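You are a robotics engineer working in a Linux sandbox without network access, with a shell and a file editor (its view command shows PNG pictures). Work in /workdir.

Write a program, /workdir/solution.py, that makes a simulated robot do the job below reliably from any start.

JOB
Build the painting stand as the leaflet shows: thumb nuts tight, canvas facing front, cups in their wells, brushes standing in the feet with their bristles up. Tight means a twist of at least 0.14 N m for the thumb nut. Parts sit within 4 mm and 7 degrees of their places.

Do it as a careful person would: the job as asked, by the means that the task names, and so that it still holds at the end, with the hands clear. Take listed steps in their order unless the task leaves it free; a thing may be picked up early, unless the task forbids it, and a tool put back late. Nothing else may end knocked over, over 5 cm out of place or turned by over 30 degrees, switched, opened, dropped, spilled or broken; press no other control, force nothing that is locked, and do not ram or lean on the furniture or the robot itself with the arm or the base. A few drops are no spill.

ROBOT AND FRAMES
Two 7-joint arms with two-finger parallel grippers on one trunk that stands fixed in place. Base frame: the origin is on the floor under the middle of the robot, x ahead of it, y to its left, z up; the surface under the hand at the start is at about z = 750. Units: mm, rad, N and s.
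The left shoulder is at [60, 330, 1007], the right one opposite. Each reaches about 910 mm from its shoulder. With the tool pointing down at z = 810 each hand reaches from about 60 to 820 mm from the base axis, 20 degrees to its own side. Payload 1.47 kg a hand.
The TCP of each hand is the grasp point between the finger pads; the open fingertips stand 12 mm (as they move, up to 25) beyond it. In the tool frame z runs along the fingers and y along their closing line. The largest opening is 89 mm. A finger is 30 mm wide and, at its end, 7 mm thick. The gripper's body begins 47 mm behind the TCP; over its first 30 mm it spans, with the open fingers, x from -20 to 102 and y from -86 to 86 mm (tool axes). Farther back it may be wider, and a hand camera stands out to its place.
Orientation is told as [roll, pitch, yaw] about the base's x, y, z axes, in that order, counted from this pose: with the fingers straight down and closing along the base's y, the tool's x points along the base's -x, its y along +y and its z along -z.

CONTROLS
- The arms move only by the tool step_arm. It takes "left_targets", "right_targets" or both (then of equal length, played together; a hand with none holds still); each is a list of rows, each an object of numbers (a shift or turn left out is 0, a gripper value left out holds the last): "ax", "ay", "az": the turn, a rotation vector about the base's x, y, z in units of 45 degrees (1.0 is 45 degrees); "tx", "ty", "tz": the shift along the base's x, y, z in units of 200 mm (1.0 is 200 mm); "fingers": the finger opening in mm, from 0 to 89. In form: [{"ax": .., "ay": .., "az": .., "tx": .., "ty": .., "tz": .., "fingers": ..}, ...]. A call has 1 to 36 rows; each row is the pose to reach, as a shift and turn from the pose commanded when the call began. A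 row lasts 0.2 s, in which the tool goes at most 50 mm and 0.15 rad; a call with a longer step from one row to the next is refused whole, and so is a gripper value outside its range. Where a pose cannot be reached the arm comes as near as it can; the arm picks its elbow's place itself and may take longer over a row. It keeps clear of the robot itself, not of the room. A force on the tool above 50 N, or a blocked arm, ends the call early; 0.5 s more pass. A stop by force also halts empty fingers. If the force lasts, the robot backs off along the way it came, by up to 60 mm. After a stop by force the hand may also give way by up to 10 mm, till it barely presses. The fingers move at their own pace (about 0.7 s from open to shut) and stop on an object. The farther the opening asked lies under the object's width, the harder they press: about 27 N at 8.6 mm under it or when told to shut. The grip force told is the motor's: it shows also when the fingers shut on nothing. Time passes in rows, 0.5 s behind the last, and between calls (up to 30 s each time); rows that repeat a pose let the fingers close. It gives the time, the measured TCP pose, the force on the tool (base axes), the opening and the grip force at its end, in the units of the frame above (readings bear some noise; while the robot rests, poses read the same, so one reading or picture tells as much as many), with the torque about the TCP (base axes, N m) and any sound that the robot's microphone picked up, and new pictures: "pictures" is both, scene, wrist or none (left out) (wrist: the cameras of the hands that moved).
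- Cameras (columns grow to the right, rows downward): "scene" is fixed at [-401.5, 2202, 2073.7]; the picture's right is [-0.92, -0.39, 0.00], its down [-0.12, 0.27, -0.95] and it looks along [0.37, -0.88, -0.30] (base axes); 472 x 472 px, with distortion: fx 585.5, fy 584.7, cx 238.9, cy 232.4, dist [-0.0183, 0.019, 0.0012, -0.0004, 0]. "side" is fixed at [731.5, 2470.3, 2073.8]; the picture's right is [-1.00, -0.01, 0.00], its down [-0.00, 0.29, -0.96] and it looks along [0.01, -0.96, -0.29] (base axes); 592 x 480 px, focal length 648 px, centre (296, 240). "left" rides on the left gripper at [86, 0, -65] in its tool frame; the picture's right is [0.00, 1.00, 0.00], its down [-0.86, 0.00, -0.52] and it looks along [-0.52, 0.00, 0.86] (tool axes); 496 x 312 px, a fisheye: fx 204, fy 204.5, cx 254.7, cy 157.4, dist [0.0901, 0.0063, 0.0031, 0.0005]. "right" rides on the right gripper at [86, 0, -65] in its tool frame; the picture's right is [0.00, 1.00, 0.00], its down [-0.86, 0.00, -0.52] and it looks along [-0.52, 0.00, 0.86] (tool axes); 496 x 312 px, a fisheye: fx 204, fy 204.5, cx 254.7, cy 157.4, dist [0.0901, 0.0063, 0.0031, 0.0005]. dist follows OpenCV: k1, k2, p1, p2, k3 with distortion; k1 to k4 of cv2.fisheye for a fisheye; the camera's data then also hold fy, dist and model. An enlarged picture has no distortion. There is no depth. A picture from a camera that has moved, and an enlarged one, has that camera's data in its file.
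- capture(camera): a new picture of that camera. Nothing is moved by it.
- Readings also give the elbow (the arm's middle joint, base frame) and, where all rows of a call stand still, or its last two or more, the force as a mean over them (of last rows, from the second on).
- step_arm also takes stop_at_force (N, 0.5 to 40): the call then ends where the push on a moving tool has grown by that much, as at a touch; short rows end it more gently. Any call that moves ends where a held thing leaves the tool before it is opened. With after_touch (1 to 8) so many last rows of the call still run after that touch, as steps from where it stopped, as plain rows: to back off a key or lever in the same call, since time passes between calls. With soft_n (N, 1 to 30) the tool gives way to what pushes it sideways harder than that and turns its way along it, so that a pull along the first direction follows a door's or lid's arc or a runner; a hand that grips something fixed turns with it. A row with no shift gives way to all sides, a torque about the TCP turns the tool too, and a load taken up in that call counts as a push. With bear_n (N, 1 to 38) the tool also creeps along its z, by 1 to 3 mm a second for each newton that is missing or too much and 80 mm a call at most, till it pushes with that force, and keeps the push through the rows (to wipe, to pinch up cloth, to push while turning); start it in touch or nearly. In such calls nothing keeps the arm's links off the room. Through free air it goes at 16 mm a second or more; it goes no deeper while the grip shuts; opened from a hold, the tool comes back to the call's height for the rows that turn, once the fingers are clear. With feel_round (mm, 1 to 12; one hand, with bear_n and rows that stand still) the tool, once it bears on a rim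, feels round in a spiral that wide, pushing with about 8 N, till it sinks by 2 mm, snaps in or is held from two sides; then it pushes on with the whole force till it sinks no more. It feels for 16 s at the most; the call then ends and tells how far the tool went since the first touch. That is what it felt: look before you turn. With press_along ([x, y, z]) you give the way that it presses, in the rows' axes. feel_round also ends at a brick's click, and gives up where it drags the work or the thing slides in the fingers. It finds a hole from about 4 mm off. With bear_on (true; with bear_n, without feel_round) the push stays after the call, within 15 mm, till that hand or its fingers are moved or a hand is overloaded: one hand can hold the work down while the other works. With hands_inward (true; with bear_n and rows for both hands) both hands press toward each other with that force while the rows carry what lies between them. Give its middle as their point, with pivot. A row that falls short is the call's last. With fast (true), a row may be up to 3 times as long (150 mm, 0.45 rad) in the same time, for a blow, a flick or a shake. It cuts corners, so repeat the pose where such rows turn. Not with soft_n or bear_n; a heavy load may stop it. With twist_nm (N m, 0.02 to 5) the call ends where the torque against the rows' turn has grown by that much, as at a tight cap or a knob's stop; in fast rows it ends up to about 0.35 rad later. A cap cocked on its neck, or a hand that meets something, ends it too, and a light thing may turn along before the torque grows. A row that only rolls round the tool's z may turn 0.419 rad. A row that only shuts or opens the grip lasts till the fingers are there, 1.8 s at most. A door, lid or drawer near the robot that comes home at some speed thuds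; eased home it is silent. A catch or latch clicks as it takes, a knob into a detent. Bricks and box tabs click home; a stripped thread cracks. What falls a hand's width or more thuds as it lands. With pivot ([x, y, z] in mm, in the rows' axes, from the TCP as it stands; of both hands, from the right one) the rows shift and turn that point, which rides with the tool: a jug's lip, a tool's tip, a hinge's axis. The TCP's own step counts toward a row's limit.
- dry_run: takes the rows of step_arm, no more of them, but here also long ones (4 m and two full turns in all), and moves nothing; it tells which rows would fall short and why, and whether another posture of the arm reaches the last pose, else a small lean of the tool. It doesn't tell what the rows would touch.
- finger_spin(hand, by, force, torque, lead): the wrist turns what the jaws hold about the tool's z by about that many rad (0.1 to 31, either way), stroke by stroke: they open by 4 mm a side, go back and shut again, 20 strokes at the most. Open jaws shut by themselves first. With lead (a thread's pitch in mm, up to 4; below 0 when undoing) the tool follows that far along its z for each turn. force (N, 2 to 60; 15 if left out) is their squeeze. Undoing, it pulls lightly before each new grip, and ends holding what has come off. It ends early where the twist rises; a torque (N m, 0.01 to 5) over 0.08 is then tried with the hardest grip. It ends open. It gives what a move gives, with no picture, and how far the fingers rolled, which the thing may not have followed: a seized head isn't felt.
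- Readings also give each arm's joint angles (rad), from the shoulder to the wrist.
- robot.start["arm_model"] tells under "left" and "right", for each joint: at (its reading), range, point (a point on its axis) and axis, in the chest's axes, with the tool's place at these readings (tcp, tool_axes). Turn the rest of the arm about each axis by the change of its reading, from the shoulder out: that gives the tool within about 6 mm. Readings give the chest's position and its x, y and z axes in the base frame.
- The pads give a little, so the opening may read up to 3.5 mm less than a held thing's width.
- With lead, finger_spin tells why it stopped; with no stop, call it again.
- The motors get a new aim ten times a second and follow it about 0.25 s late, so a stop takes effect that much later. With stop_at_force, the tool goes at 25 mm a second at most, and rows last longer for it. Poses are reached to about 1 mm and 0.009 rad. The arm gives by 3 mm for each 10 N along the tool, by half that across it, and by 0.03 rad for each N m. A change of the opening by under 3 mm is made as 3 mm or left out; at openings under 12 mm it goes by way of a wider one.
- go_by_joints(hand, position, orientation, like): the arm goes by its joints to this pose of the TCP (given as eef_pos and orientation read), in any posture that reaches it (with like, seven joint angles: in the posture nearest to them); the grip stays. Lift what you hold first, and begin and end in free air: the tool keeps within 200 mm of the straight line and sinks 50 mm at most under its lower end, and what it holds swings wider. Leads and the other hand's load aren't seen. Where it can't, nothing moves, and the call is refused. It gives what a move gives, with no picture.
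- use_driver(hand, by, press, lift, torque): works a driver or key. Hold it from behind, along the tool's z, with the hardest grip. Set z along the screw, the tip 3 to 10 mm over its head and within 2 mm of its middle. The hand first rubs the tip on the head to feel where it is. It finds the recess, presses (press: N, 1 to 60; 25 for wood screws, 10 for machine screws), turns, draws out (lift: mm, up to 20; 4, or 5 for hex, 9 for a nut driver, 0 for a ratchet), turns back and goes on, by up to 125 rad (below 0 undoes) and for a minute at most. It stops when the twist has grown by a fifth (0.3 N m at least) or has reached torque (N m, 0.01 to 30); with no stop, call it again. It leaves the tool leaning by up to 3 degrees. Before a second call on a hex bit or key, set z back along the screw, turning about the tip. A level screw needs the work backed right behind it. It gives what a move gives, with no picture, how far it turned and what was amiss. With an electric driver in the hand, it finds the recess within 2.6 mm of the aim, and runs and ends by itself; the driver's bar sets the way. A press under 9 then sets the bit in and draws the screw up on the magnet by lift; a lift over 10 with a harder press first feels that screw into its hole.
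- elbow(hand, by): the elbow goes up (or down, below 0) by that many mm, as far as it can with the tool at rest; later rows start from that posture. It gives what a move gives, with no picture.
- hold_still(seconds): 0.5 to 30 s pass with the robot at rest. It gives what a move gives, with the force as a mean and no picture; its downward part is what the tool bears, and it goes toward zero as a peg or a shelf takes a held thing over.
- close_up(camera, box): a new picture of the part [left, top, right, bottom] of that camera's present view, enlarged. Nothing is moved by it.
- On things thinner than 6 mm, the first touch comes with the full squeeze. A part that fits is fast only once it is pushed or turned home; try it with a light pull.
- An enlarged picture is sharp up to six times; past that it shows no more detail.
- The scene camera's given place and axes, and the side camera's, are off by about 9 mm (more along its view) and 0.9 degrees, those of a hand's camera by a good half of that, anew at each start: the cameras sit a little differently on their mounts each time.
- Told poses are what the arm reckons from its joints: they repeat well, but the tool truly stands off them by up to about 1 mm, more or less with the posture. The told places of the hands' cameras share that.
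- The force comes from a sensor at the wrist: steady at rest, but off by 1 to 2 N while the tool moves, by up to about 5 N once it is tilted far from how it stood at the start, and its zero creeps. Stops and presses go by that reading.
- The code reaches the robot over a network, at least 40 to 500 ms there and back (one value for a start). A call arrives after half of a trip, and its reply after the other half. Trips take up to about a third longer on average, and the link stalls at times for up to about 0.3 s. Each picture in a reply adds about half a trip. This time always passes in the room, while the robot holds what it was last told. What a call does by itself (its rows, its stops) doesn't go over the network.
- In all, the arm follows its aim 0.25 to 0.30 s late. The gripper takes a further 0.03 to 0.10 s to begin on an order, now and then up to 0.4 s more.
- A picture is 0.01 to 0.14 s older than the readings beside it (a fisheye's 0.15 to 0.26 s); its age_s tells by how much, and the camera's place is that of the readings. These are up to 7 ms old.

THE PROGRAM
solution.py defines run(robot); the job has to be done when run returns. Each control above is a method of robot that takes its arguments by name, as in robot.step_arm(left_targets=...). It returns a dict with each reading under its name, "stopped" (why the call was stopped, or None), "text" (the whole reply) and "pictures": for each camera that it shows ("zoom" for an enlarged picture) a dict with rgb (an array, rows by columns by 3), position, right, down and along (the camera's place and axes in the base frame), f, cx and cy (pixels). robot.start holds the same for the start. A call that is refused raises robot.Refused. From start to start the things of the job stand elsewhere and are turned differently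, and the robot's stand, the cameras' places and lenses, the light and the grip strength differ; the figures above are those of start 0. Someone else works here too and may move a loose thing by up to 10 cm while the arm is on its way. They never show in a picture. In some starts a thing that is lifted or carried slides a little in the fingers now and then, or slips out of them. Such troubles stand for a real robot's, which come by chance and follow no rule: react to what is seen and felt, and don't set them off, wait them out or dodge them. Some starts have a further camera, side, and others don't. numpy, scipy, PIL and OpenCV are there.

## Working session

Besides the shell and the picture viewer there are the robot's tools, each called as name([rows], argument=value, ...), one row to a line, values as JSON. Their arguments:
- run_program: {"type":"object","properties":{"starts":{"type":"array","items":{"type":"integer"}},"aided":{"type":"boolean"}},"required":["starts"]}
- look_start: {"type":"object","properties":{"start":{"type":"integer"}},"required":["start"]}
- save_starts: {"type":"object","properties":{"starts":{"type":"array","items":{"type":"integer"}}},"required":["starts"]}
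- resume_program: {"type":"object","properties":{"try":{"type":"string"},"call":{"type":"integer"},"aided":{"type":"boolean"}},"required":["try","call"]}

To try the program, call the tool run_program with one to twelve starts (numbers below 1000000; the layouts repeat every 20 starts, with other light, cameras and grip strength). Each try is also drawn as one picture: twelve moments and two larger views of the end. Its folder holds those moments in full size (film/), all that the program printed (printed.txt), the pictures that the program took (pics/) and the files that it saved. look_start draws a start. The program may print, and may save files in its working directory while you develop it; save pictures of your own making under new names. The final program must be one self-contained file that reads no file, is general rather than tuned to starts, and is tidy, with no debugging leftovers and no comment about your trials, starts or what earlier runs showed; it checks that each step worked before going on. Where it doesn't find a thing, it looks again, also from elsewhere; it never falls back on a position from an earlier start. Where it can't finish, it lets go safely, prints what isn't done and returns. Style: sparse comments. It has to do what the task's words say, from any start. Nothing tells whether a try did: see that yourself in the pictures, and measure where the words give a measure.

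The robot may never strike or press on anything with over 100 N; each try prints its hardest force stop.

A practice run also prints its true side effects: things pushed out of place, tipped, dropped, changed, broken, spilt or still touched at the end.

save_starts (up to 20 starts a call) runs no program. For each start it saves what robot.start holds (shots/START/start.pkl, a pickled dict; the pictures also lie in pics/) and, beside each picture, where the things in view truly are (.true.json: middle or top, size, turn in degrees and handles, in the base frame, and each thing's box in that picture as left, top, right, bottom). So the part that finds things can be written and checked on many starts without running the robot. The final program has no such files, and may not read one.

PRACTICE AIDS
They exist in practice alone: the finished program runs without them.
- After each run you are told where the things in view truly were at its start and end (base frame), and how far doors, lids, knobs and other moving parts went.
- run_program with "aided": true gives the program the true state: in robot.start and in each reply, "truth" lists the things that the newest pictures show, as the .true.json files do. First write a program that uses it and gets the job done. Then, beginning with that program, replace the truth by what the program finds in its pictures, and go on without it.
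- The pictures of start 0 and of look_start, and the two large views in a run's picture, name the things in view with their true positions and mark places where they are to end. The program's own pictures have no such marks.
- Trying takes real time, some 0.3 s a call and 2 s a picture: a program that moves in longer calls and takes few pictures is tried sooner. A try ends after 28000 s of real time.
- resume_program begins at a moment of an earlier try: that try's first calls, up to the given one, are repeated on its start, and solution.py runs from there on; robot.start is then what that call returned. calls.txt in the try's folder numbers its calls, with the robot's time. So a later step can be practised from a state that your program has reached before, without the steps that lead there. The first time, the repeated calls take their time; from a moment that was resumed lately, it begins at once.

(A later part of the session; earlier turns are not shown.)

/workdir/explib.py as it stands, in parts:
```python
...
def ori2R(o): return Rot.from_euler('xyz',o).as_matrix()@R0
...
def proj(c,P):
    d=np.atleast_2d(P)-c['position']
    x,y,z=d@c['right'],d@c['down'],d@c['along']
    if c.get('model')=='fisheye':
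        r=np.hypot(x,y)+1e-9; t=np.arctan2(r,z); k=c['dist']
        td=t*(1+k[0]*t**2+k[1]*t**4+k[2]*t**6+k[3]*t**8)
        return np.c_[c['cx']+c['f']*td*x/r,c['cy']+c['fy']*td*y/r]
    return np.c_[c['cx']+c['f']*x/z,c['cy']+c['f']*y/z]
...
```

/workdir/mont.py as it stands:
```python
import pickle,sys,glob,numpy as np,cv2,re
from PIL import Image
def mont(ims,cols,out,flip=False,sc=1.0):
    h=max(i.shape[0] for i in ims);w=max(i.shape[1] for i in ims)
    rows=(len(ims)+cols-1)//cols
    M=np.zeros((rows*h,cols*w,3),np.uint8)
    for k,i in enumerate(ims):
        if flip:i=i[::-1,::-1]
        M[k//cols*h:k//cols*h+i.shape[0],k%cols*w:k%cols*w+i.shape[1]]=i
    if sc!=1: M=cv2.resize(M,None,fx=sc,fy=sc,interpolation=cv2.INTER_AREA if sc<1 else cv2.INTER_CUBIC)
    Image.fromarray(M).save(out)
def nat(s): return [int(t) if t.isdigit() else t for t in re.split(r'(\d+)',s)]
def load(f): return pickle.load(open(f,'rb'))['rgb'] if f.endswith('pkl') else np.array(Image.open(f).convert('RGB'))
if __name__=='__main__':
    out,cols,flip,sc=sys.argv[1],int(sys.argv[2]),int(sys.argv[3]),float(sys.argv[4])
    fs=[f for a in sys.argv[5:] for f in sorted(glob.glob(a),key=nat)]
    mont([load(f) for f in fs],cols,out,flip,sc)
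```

run_program(starts=[0])

```text
start 0: the program ran to its end; ended at 106 s after 77 calls; force stops 0; side effects: none; picture: runs/005_start0/film.png
truly, at the start (base frame, mm): upright post middle [642.0, 309.0, 775.0], turned -99.0 degrees; canvas ledge middle [492.0, 315.0, 769.0], turned -90.0 degrees; canvas clamp middle [574.0, -230.0, 769.0], turned -90.0 degrees; head rail middle [368.0, 247.0, 763.0], turned 100.0 degrees; oil dipper cup middle [620.0, -365.0, 776.0], turned -90.0 degrees; middle mast middle [561.0, 310.0, 773.0], turned 0.0 degrees; cross foot middle [517.0, -230.0, 775.0], turned 0.0 degrees; height block middle [486.0, -401.0, 777.0], turned 12.0 degrees; short detail brush middle [638.0, 20.0, 772.0], turned 180.0 degrees; thick washer middle [420.0, -155.0, 771.0], turned -90.0 degrees; cross foot middle [469.0, -230.0, 775.0], turned 0.0 degrees; upright post middle [602.0, 309.0, 775.0], turned -99.0 degrees; height block middle [356.0, -364.0, 766.0], turned -101.0 degrees; thick washer middle [420.0, -210.0, 771.0], turned -90.0 degrees; small landscape canvas middle [638.0, -230.0, 812.0], turned -90.0 degrees; oil dipper cup middle [550.0, -365.0, 776.0], turned -90.0 degrees
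truly, at the end (base frame, mm): upright post middle [642.0, 309.0, 775.0], turned -99.0 degrees; canvas ledge middle [492.0, 315.0, 769.0], turned -90.0 degrees; canvas clamp middle [574.0, -230.0, 769.0], turned -90.0 degrees; head rail middle [368.0, 247.0, 763.0], turned 100.0 degrees; middle mast middle [561.0, 310.0, 773.0], turned 0.0 degrees; cross foot middle [517.0, -230.0, 775.0], turned 0.0 degrees; height block middle [486.0, -401.0, 777.0], turned 12.0 degrees; short detail brush middle [638.0, 20.0, 772.0], turned 180.0 degrees; thick washer middle [420.0, -155.0, 771.0], turned -90.0 degrees; cross foot middle [469.0, -230.0, 775.0], turned 0.0 degrees; upright post middle [602.0, 309.0, 775.0], turned -99.0 degrees; height block middle [356.0, -364.0, 766.0], turned -101.0 degrees; small landscape canvas middle [638.0, -230.0, 812.0], turned -90.0 degrees; oil dipper cup middle [550.0, -365.0, 776.0], turned -90.0 degrees; short detail brush middle [414.0, 20.0, 772.0], turned 180.0 degrees; thumb nut middle [417.0, -280.0, 769.0], turned -90.0 degrees
real 44.90119981765747
0 [419.7, 199.4, 999.8] [419.7, 199.5, 999.8] [-0.003, 0.002, 0.004] [0.2, -0.1, -0.1] 58.5
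0 [419.7, 199.5, 999.8] [419.7, 199.4, 999.8] [-0.003, 0.002, 0.004] [0.1, -0.2, -0.1] 61.3
0.2 [419.7, 199.4, 999.8] [419.7, 199.5, 999.8] [-0.003, 0.002, 0.004] [0.2, -0.1, -0.2] 64.1
0.4 [420.7, 200.1, 1000.0] [420.6, 200.1, 1000.0] [-0.003, 0.002, 0.004] [0.2, 0.1, -0.1] 66.9
0.6 [420.6, 200.1, 1000.0] [420.6, 200.0, 1000.0] [-0.003, 0.002, 0.004] [0.3, 0.1, 0.0] 69.7
0.8 [420.6, 200.0, 1000.0] [420.6, 200.0, 1000.0] [-0.003, 0.002, 0.004] [0.2, -0.1, -0.3] 72.5
1.0 [420.6, 200.1, 1000.0] [420.6, 200.0, 1000.0] [-0.003, 0.002, 0.004] [0.3, -0.2, -0.1] 75.3
0.8 [420.6, 200.0, 1000.0] [420.6, 200.0, 1000.0] [-0.003, 0.002, 0.004] [0.3, -0.1, -0.4] 78.0
0.6 [420.6, 200.1, 1000.0] [420.6, 200.1, 1000.0] [-0.003, 0.002, 0.004] [0.3, 0.1, -0.2] 80.8
0.4 [420.6, 200.0, 1000.0] [420.6, 200.0, 1000.0] [-0.003, 0.002, 0.004] [0.2, 0.0, -0.1] 83.5
0.2 [420.6, 200.1, 1000.0] [420.6, 200.1, 1000.0] [-0.003, 0.002, 0.004] [0.3, -0.2, -0.3] 86.3
0.0 [419.7, 199.6, 1000.0] [419.8, 199.7, 1000.0] [-0.003, 0.002, 0.004] [0.4, -0.4, -0.3] 89.1
1.0 [420.8, 200.2, 1000.0] [420.7, 200.2, 1000.0] [-0.003, 0.002, 0.004] [0.3, -0.4, -0.5] 91.7
0.0 [419.6, 199.6, 1000.0] [419.7, 199.7, 1000.0] [-0.003, 0.002, 0.004] [0.3, -0.3, -0.2] 94.6
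0.5 [421.0, 200.2, 1000.0] [420.9, 200.2, 1000.0] [-0.003, 0.002, 0.004] [0.4, -0.5, -0.3] 97.3
0.0 [419.5, 199.6, 1000.1] [419.6, 199.7, 1000.1] [-0.003, 0.002, 0.004] [-0.2, 0.0, -0.2] 100.0
5.0 [425.0, 205.0, 1000.1] [424.8, 204.8, 1000.1] [-0.003, 0.002, 0.004] [0.1, -0.4, -0.3] 102.8
0.0 [419.6, 200.2, 1000.1] [419.9, 200.4, 1000.1] [-0.003, 0.002, 0.004] [0.1, -0.2, -0.8] 105.5
real 82.55496597290039
{'stopped': None, 'text': 'left hand would fall short: row 2 (row 2: joint 1 at its end (1 is at the shoulder); short by 297.0 mm and 1.745 rad; no clear posture reaches the last pose from here)', 'left hand would fall short': 'row 2 (row 2: joint 1 at its end (1 is at the shoulder); short by 297.0 mm and 1.745 rad; no clear posture reaches the last pose from here)', 'pictures': {}}
```

```bash
cd /workdir; d=runs/005_start0; cat $d/printed.txt | cut -c1-400;  python3 mont.py v/a.png 4 1 0.9 "$d/h?_0*" "$d/h?_1*"
```

```text
real 44.90119981765747
0 [419.7, 199.4, 999.8] [419.7, 199.5, 999.8] [-0.003, 0.002, 0.004] [0.2, -0.1, -0.1] 58.5
0 [419.7, 199.5, 999.8] [419.7, 199.4, 999.8] [-0.003, 0.002, 0.004] [0.1, -0.2, -0.1] 61.3
0.2 [419.7, 199.4, 999.8] [419.7, 199.5, 999.8] [-0.003, 0.002, 0.004] [0.2, -0.1, -0.2] 64.1
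0.4 [420.7, 200.1, 1000.0] [420.6, 200.1, 1000.0] [-0.003, 0.002, 0.004] [0.2, 0.1, -0.1] 66.9
0.6 [420.6, 200.1, 1000.0] [420.6, 200.0, 1000.0] [-0.003, 0.002, 0.004] [0.3, 0.1, 0.0] 69.7
0.8 [420.6, 200.0, 1000.0] [420.6, 200.0, 1000.0] [-0.003, 0.002, 0.004] [0.2, -0.1, -0.3] 72.5
1.0 [420.6, 200.1, 1000.0] [420.6, 200.0, 1000.0] [-0.003, 0.002, 0.004] [0.3, -0.2, -0.1] 75.3
0.8 [420.6, 200.0, 1000.0] [420.6, 200.0, 1000.0] [-0.003, 0.002, 0.004] [0.3, -0.1, -0.4] 78.0
0.6 [420.6, 200.1, 1000.0] [420.6, 200.1, 1000.0] [-0.003, 0.002, 0.004] [0.3, 0.1, -0.2] 80.8
0.4 [420.6, 200.0, 1000.0] [420.6, 200.0, 1000.0] [-0.003, 0.002, 0.004] [0.2, 0.0, -0.1] 83.5
0.2 [420.6, 200.1, 1000.0] [420.6, 200.1, 1000.0] [-0.003, 0.002, 0.004] [0.3, -0.2, -0.3] 86.3
0.0 [419.7, 199.6, 1000.0] [419.8, 199.7, 1000.0] [-0.003, 0.002, 0.004] [0.4, -0.4, -0.3] 89.1
1.0 [420.8, 200.2, 1000.0] [420.7, 200.2, 1000.0] [-0.003, 0.002, 0.004] [0.3, -0.4, -0.5] 91.7
0.0 [419.6, 199.6, 1000.0] [419.7, 199.7, 1000.0] [-0.003, 0.002, 0.004] [0.3, -0.3, -0.2] 94.6
0.5 [421.0, 200.2, 1000.0] [420.9, 200.2, 1000.0] [-0.003, 0.002, 0.004] [0.4, -0.5, -0.3] 97.3
0.0 [419.5, 199.6, 1000.1] [419.6, 199.7, 1000.1] [-0.003, 0.002, 0.004] [-0.2, 0.0, -0.2] 100.0
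5.0 [425.0, 205.0, 1000.1] [424.8, 204.8, 1000.1] [-0.003, 0.002, 0.004] [0.1, -0.4, -0.3] 102.8
0.0 [419.6, 200.2, 1000.1] [419.9, 200.4, 1000.1] [-0.003, 0.002, 0.004] [0.1, -0.2, -0.8] 105.5
real 82.55496597290039
{'stopped': None, 'text': 'left hand would fall short: row 2 (row 2: joint 1 at its end (1 is at the shoulder); short by 297.0 mm and 1.745 rad; no clear posture reaches the last pose from here)', 'left hand would fall short': 'row 2 (row 2: joint 1 at its end (1 is at the shoulder); short by 297.0 mm and 1.745 rad; no clear posture reaches the last pose from here)', 'pictures': {}}
```

View /workdir/v/a.png

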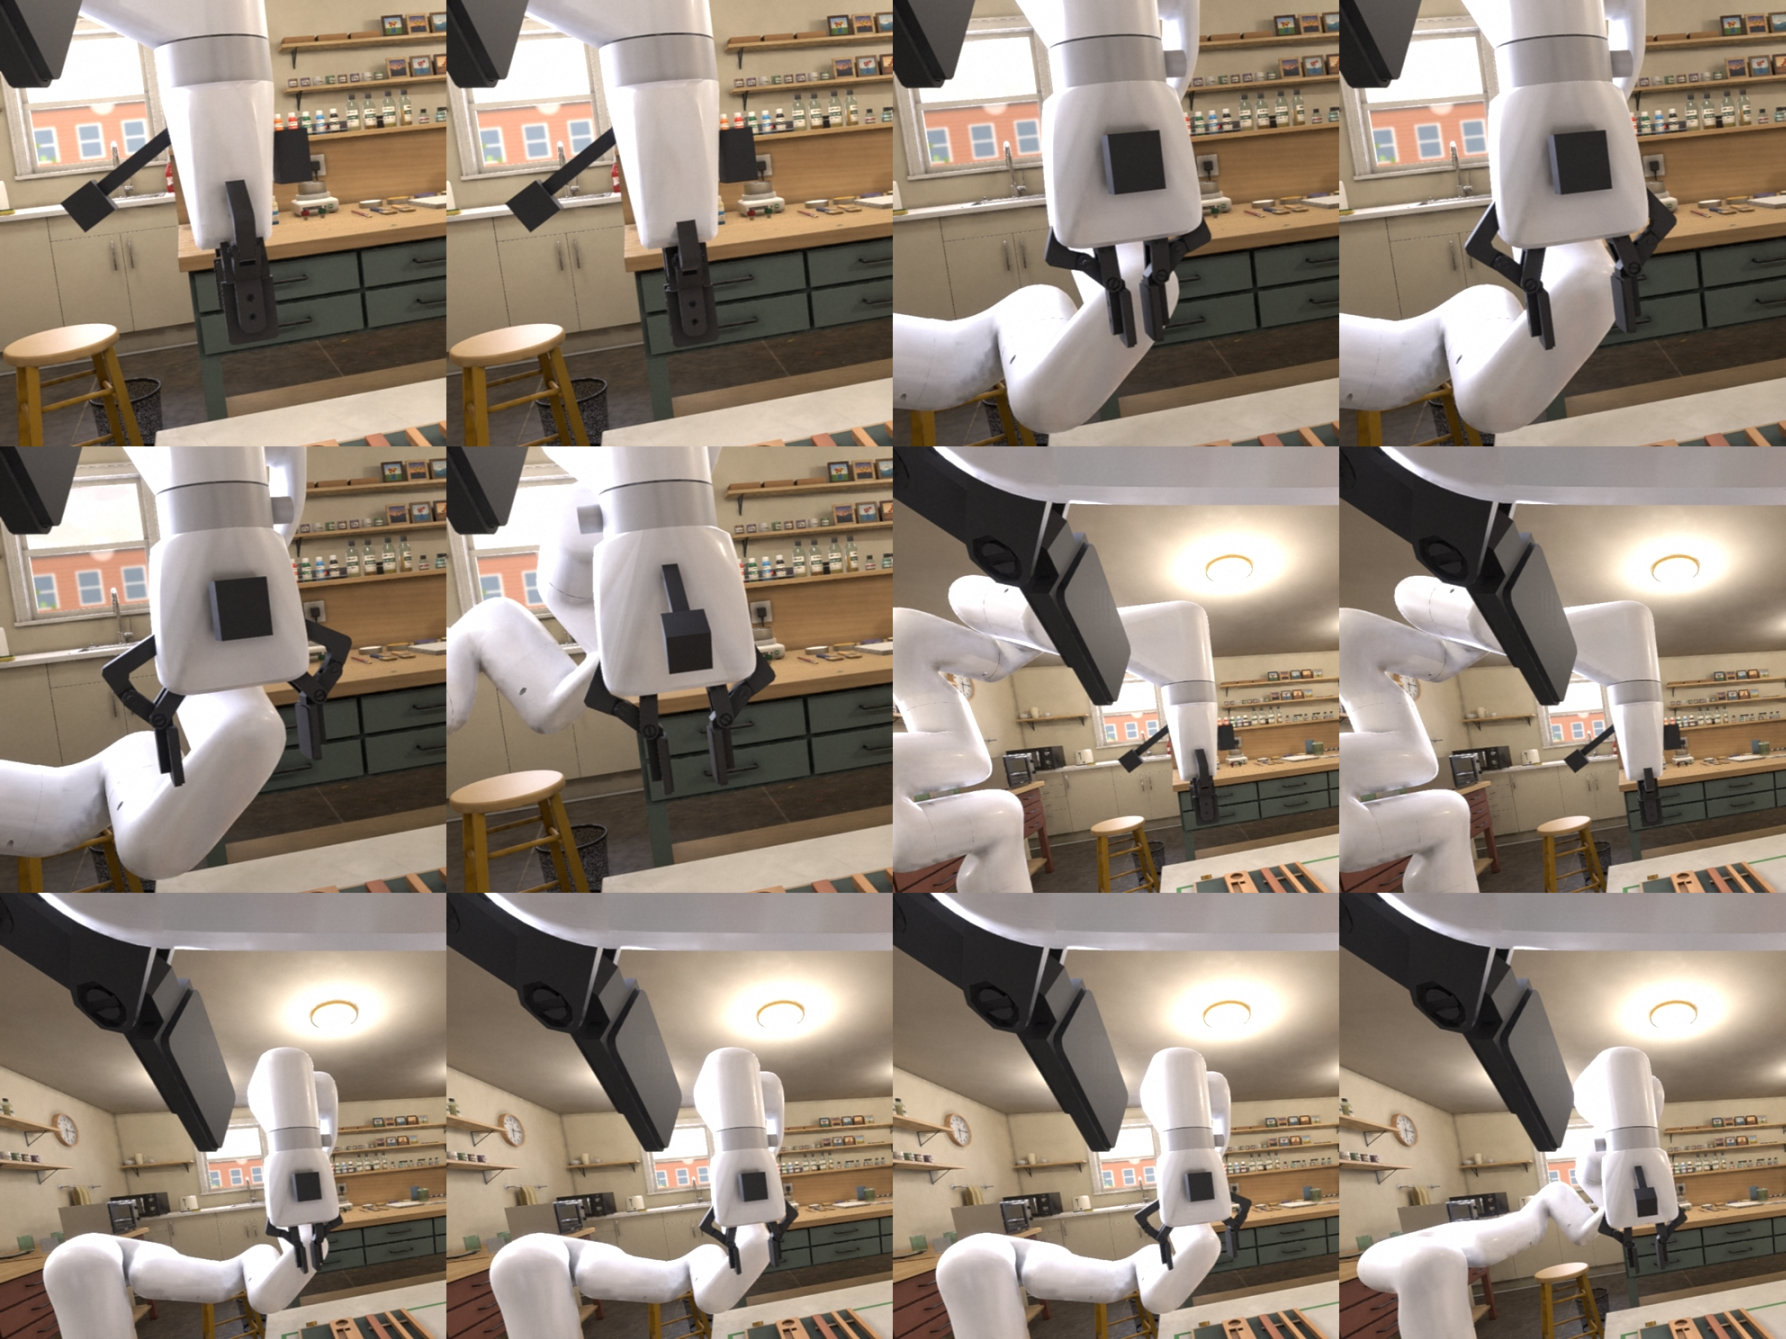

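```bash
cd /workdir; cat > rect.py <<'E'
from explib import *
def rect(c,O,U,V,ur,vr,s=3,grid=20):
    us=np.arange(ur[0],ur[1],1/s);vs=np.arange(vr[0],vr[1],1/s)
    uu,vv=np.meshgrid(us,vs)
    P=np.array(O)+uu.reshape(-1,1)*np.array(U)+vv.reshape(-1,1)*np.array(V)
    uv=proj(c,P).astype(np.float32).reshape(len(vs),len(us),2)
    im=cv2.remap(np.ascontiguousarray(c['rgb']),uv[...,0],uv[...,1],cv2.INTER_CUBIC)
    if grid:
        o=im.copy()
        for g in range(int(np.ceil(ur[0]/grid))*grid,int(ur[1]),grid):
            x=int((g-ur[0])*s);cv2.line(o,(x,0),(x,im.shape[0]),(0,255,0),1);cv2.putText(im,str(g),(x+1,10),0,0.35,(255,0,0));cv2.putText(o,str(g),(x+1,10),0,0.35,(255,0,0))
        for g in range(int(np.ceil(vr[0]/grid))*grid,int(vr[1]),grid):
            y=int((g-vr[0])*s);cv2.line(o,(0,y),(im.shape[1],y),(0,255,0),1);cv2.putText(im,str(g),(0,y-1),0,0.35,(255,0,0));cv2.putText(o,str(g),(0,y-1),0,0.35,(255,0,0))
        im=cv2.addWeighted(im,0.65,o,0.35,0)
    return im
E
python3 -c "
from rect import *
from mont import mont
d='runs/005_start0/'
log=pickle.load(open(d+'log.pkl','rb'))
ims=[]
for k,ax in [(1,0),(2,1),(4,1)]:
    c=pickle.load(open(d+f'h{k}_0.pkl','rb'));p=np.array(log[k]['left_eef_pos']);R=ori2R(log[k]['left_orientation'])
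    ims.append(rect(c,p,R[:,ax],R[:,2],(-100,120),(-200,40),2.6))
for k,ax in [(1,0),(2,1),(5,1)]:
    c=pickle.load(open(d+f'h{k}_1.pkl','rb'));p=np.array(log[k]['left_eef_pos']);R=ori2R(log[k]['left_orientation'])
    ims.append(rect(c,p,R[:,ax],R[:,2],(-140,300),(-400,40),1.3,40))
    print(log[k]['left_joint angles'],log[k]['left_width'])
mont(ims,3,'v/a.png')
"
```

```text
[0.66, -0.328, -0.279, 2.264, -0.093, 1.192, -2.707] 11.6
[2.759, -1.977, -0.489, 2.084, -1.44, 2.69, -3.058] 11.6
[2.171, -1.457, -0.951, 2.147, -1.108, 2.004, -0.258] 29.6
```

View /workdir/v/a.png

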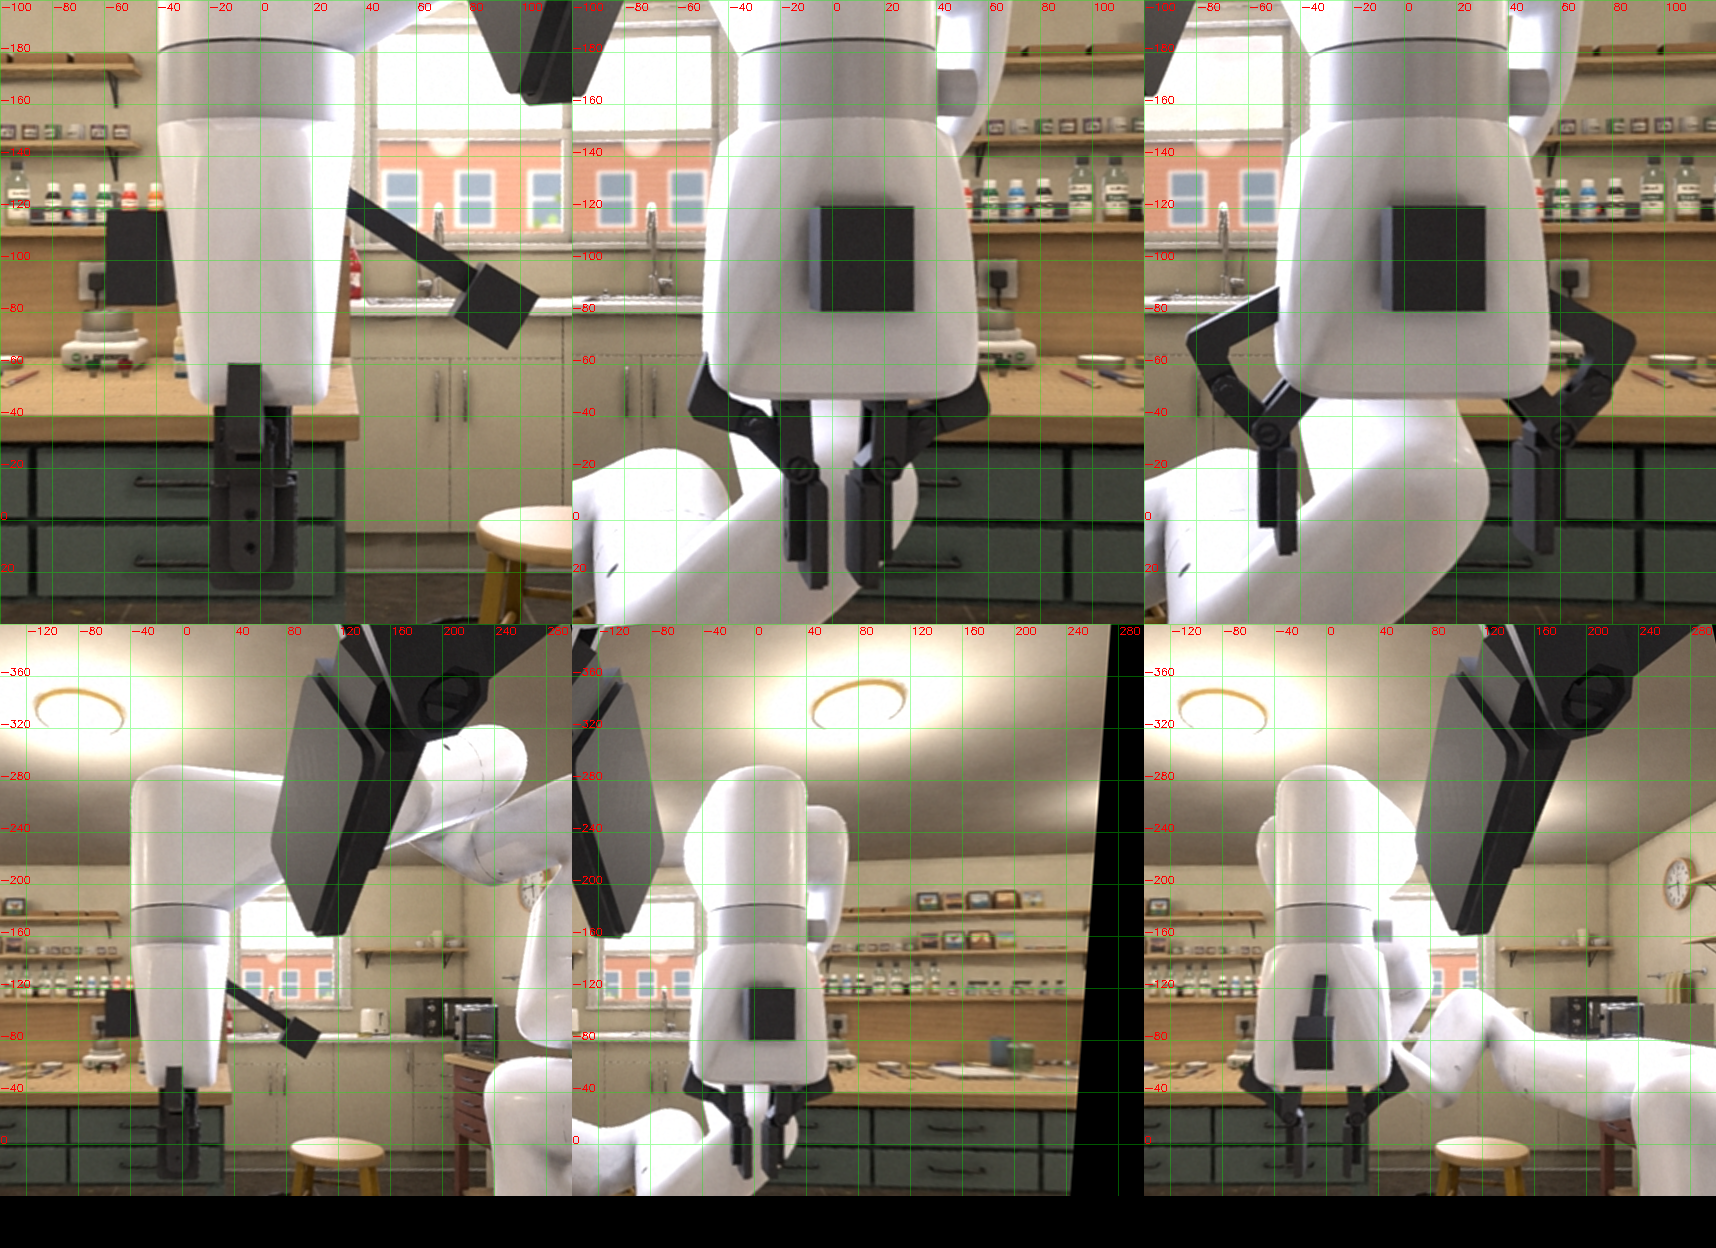

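```bash
cd /workdir
python3 -c "
from rect import *
from mont import mont
d='runs/004_start0/'
L=lambda n:pickle.load(open(d+n+'.pkl','rb'))
ims=[]
def top(n,O,ur,vr): ims.append(rect(L(n),O,[0,1,0],[1,0,0],ur,vr,5,10))
top('beamT_0',[530,20,798],(-135,-45),(-40,40))
top('beamT_1',[530,20,798],(-45,45),(-40,40))
top('beamT_2',[530,20,798],(45,135),(-40,40))
top('ledgeT_0',[492,315,776],(-135,-45),(-40,40))
top('ledgeT_1',[492,315,776],(-45,45),(-40,40))
top('feetT_2',[574,-230,776],(-90,0),(-40,40))
top('feetT_0',[469,-230,788],(-90,0),(-20,60))
top('beamT_3',[638,20,772],(-80,10),(-40,40))
ims.append(rect(L('beamF_0'),[506,20,762],[0,1,0],[0,0,-1],(-135,-45),(-60,20),5,10))
ims.append(rect(L('feetF_0'),[460,-230,762],[0,1,0],[0,0,-1],(-90,0),(-60,20),5,10))
top('feetT_5',[420,-250,776],(-50,40),(-40,40))
top('feetT_6',[486,-401,792],(-45,45),(-40,40))
mont(ims,4,'v/a.png')
"
```

```text
(no output)
```

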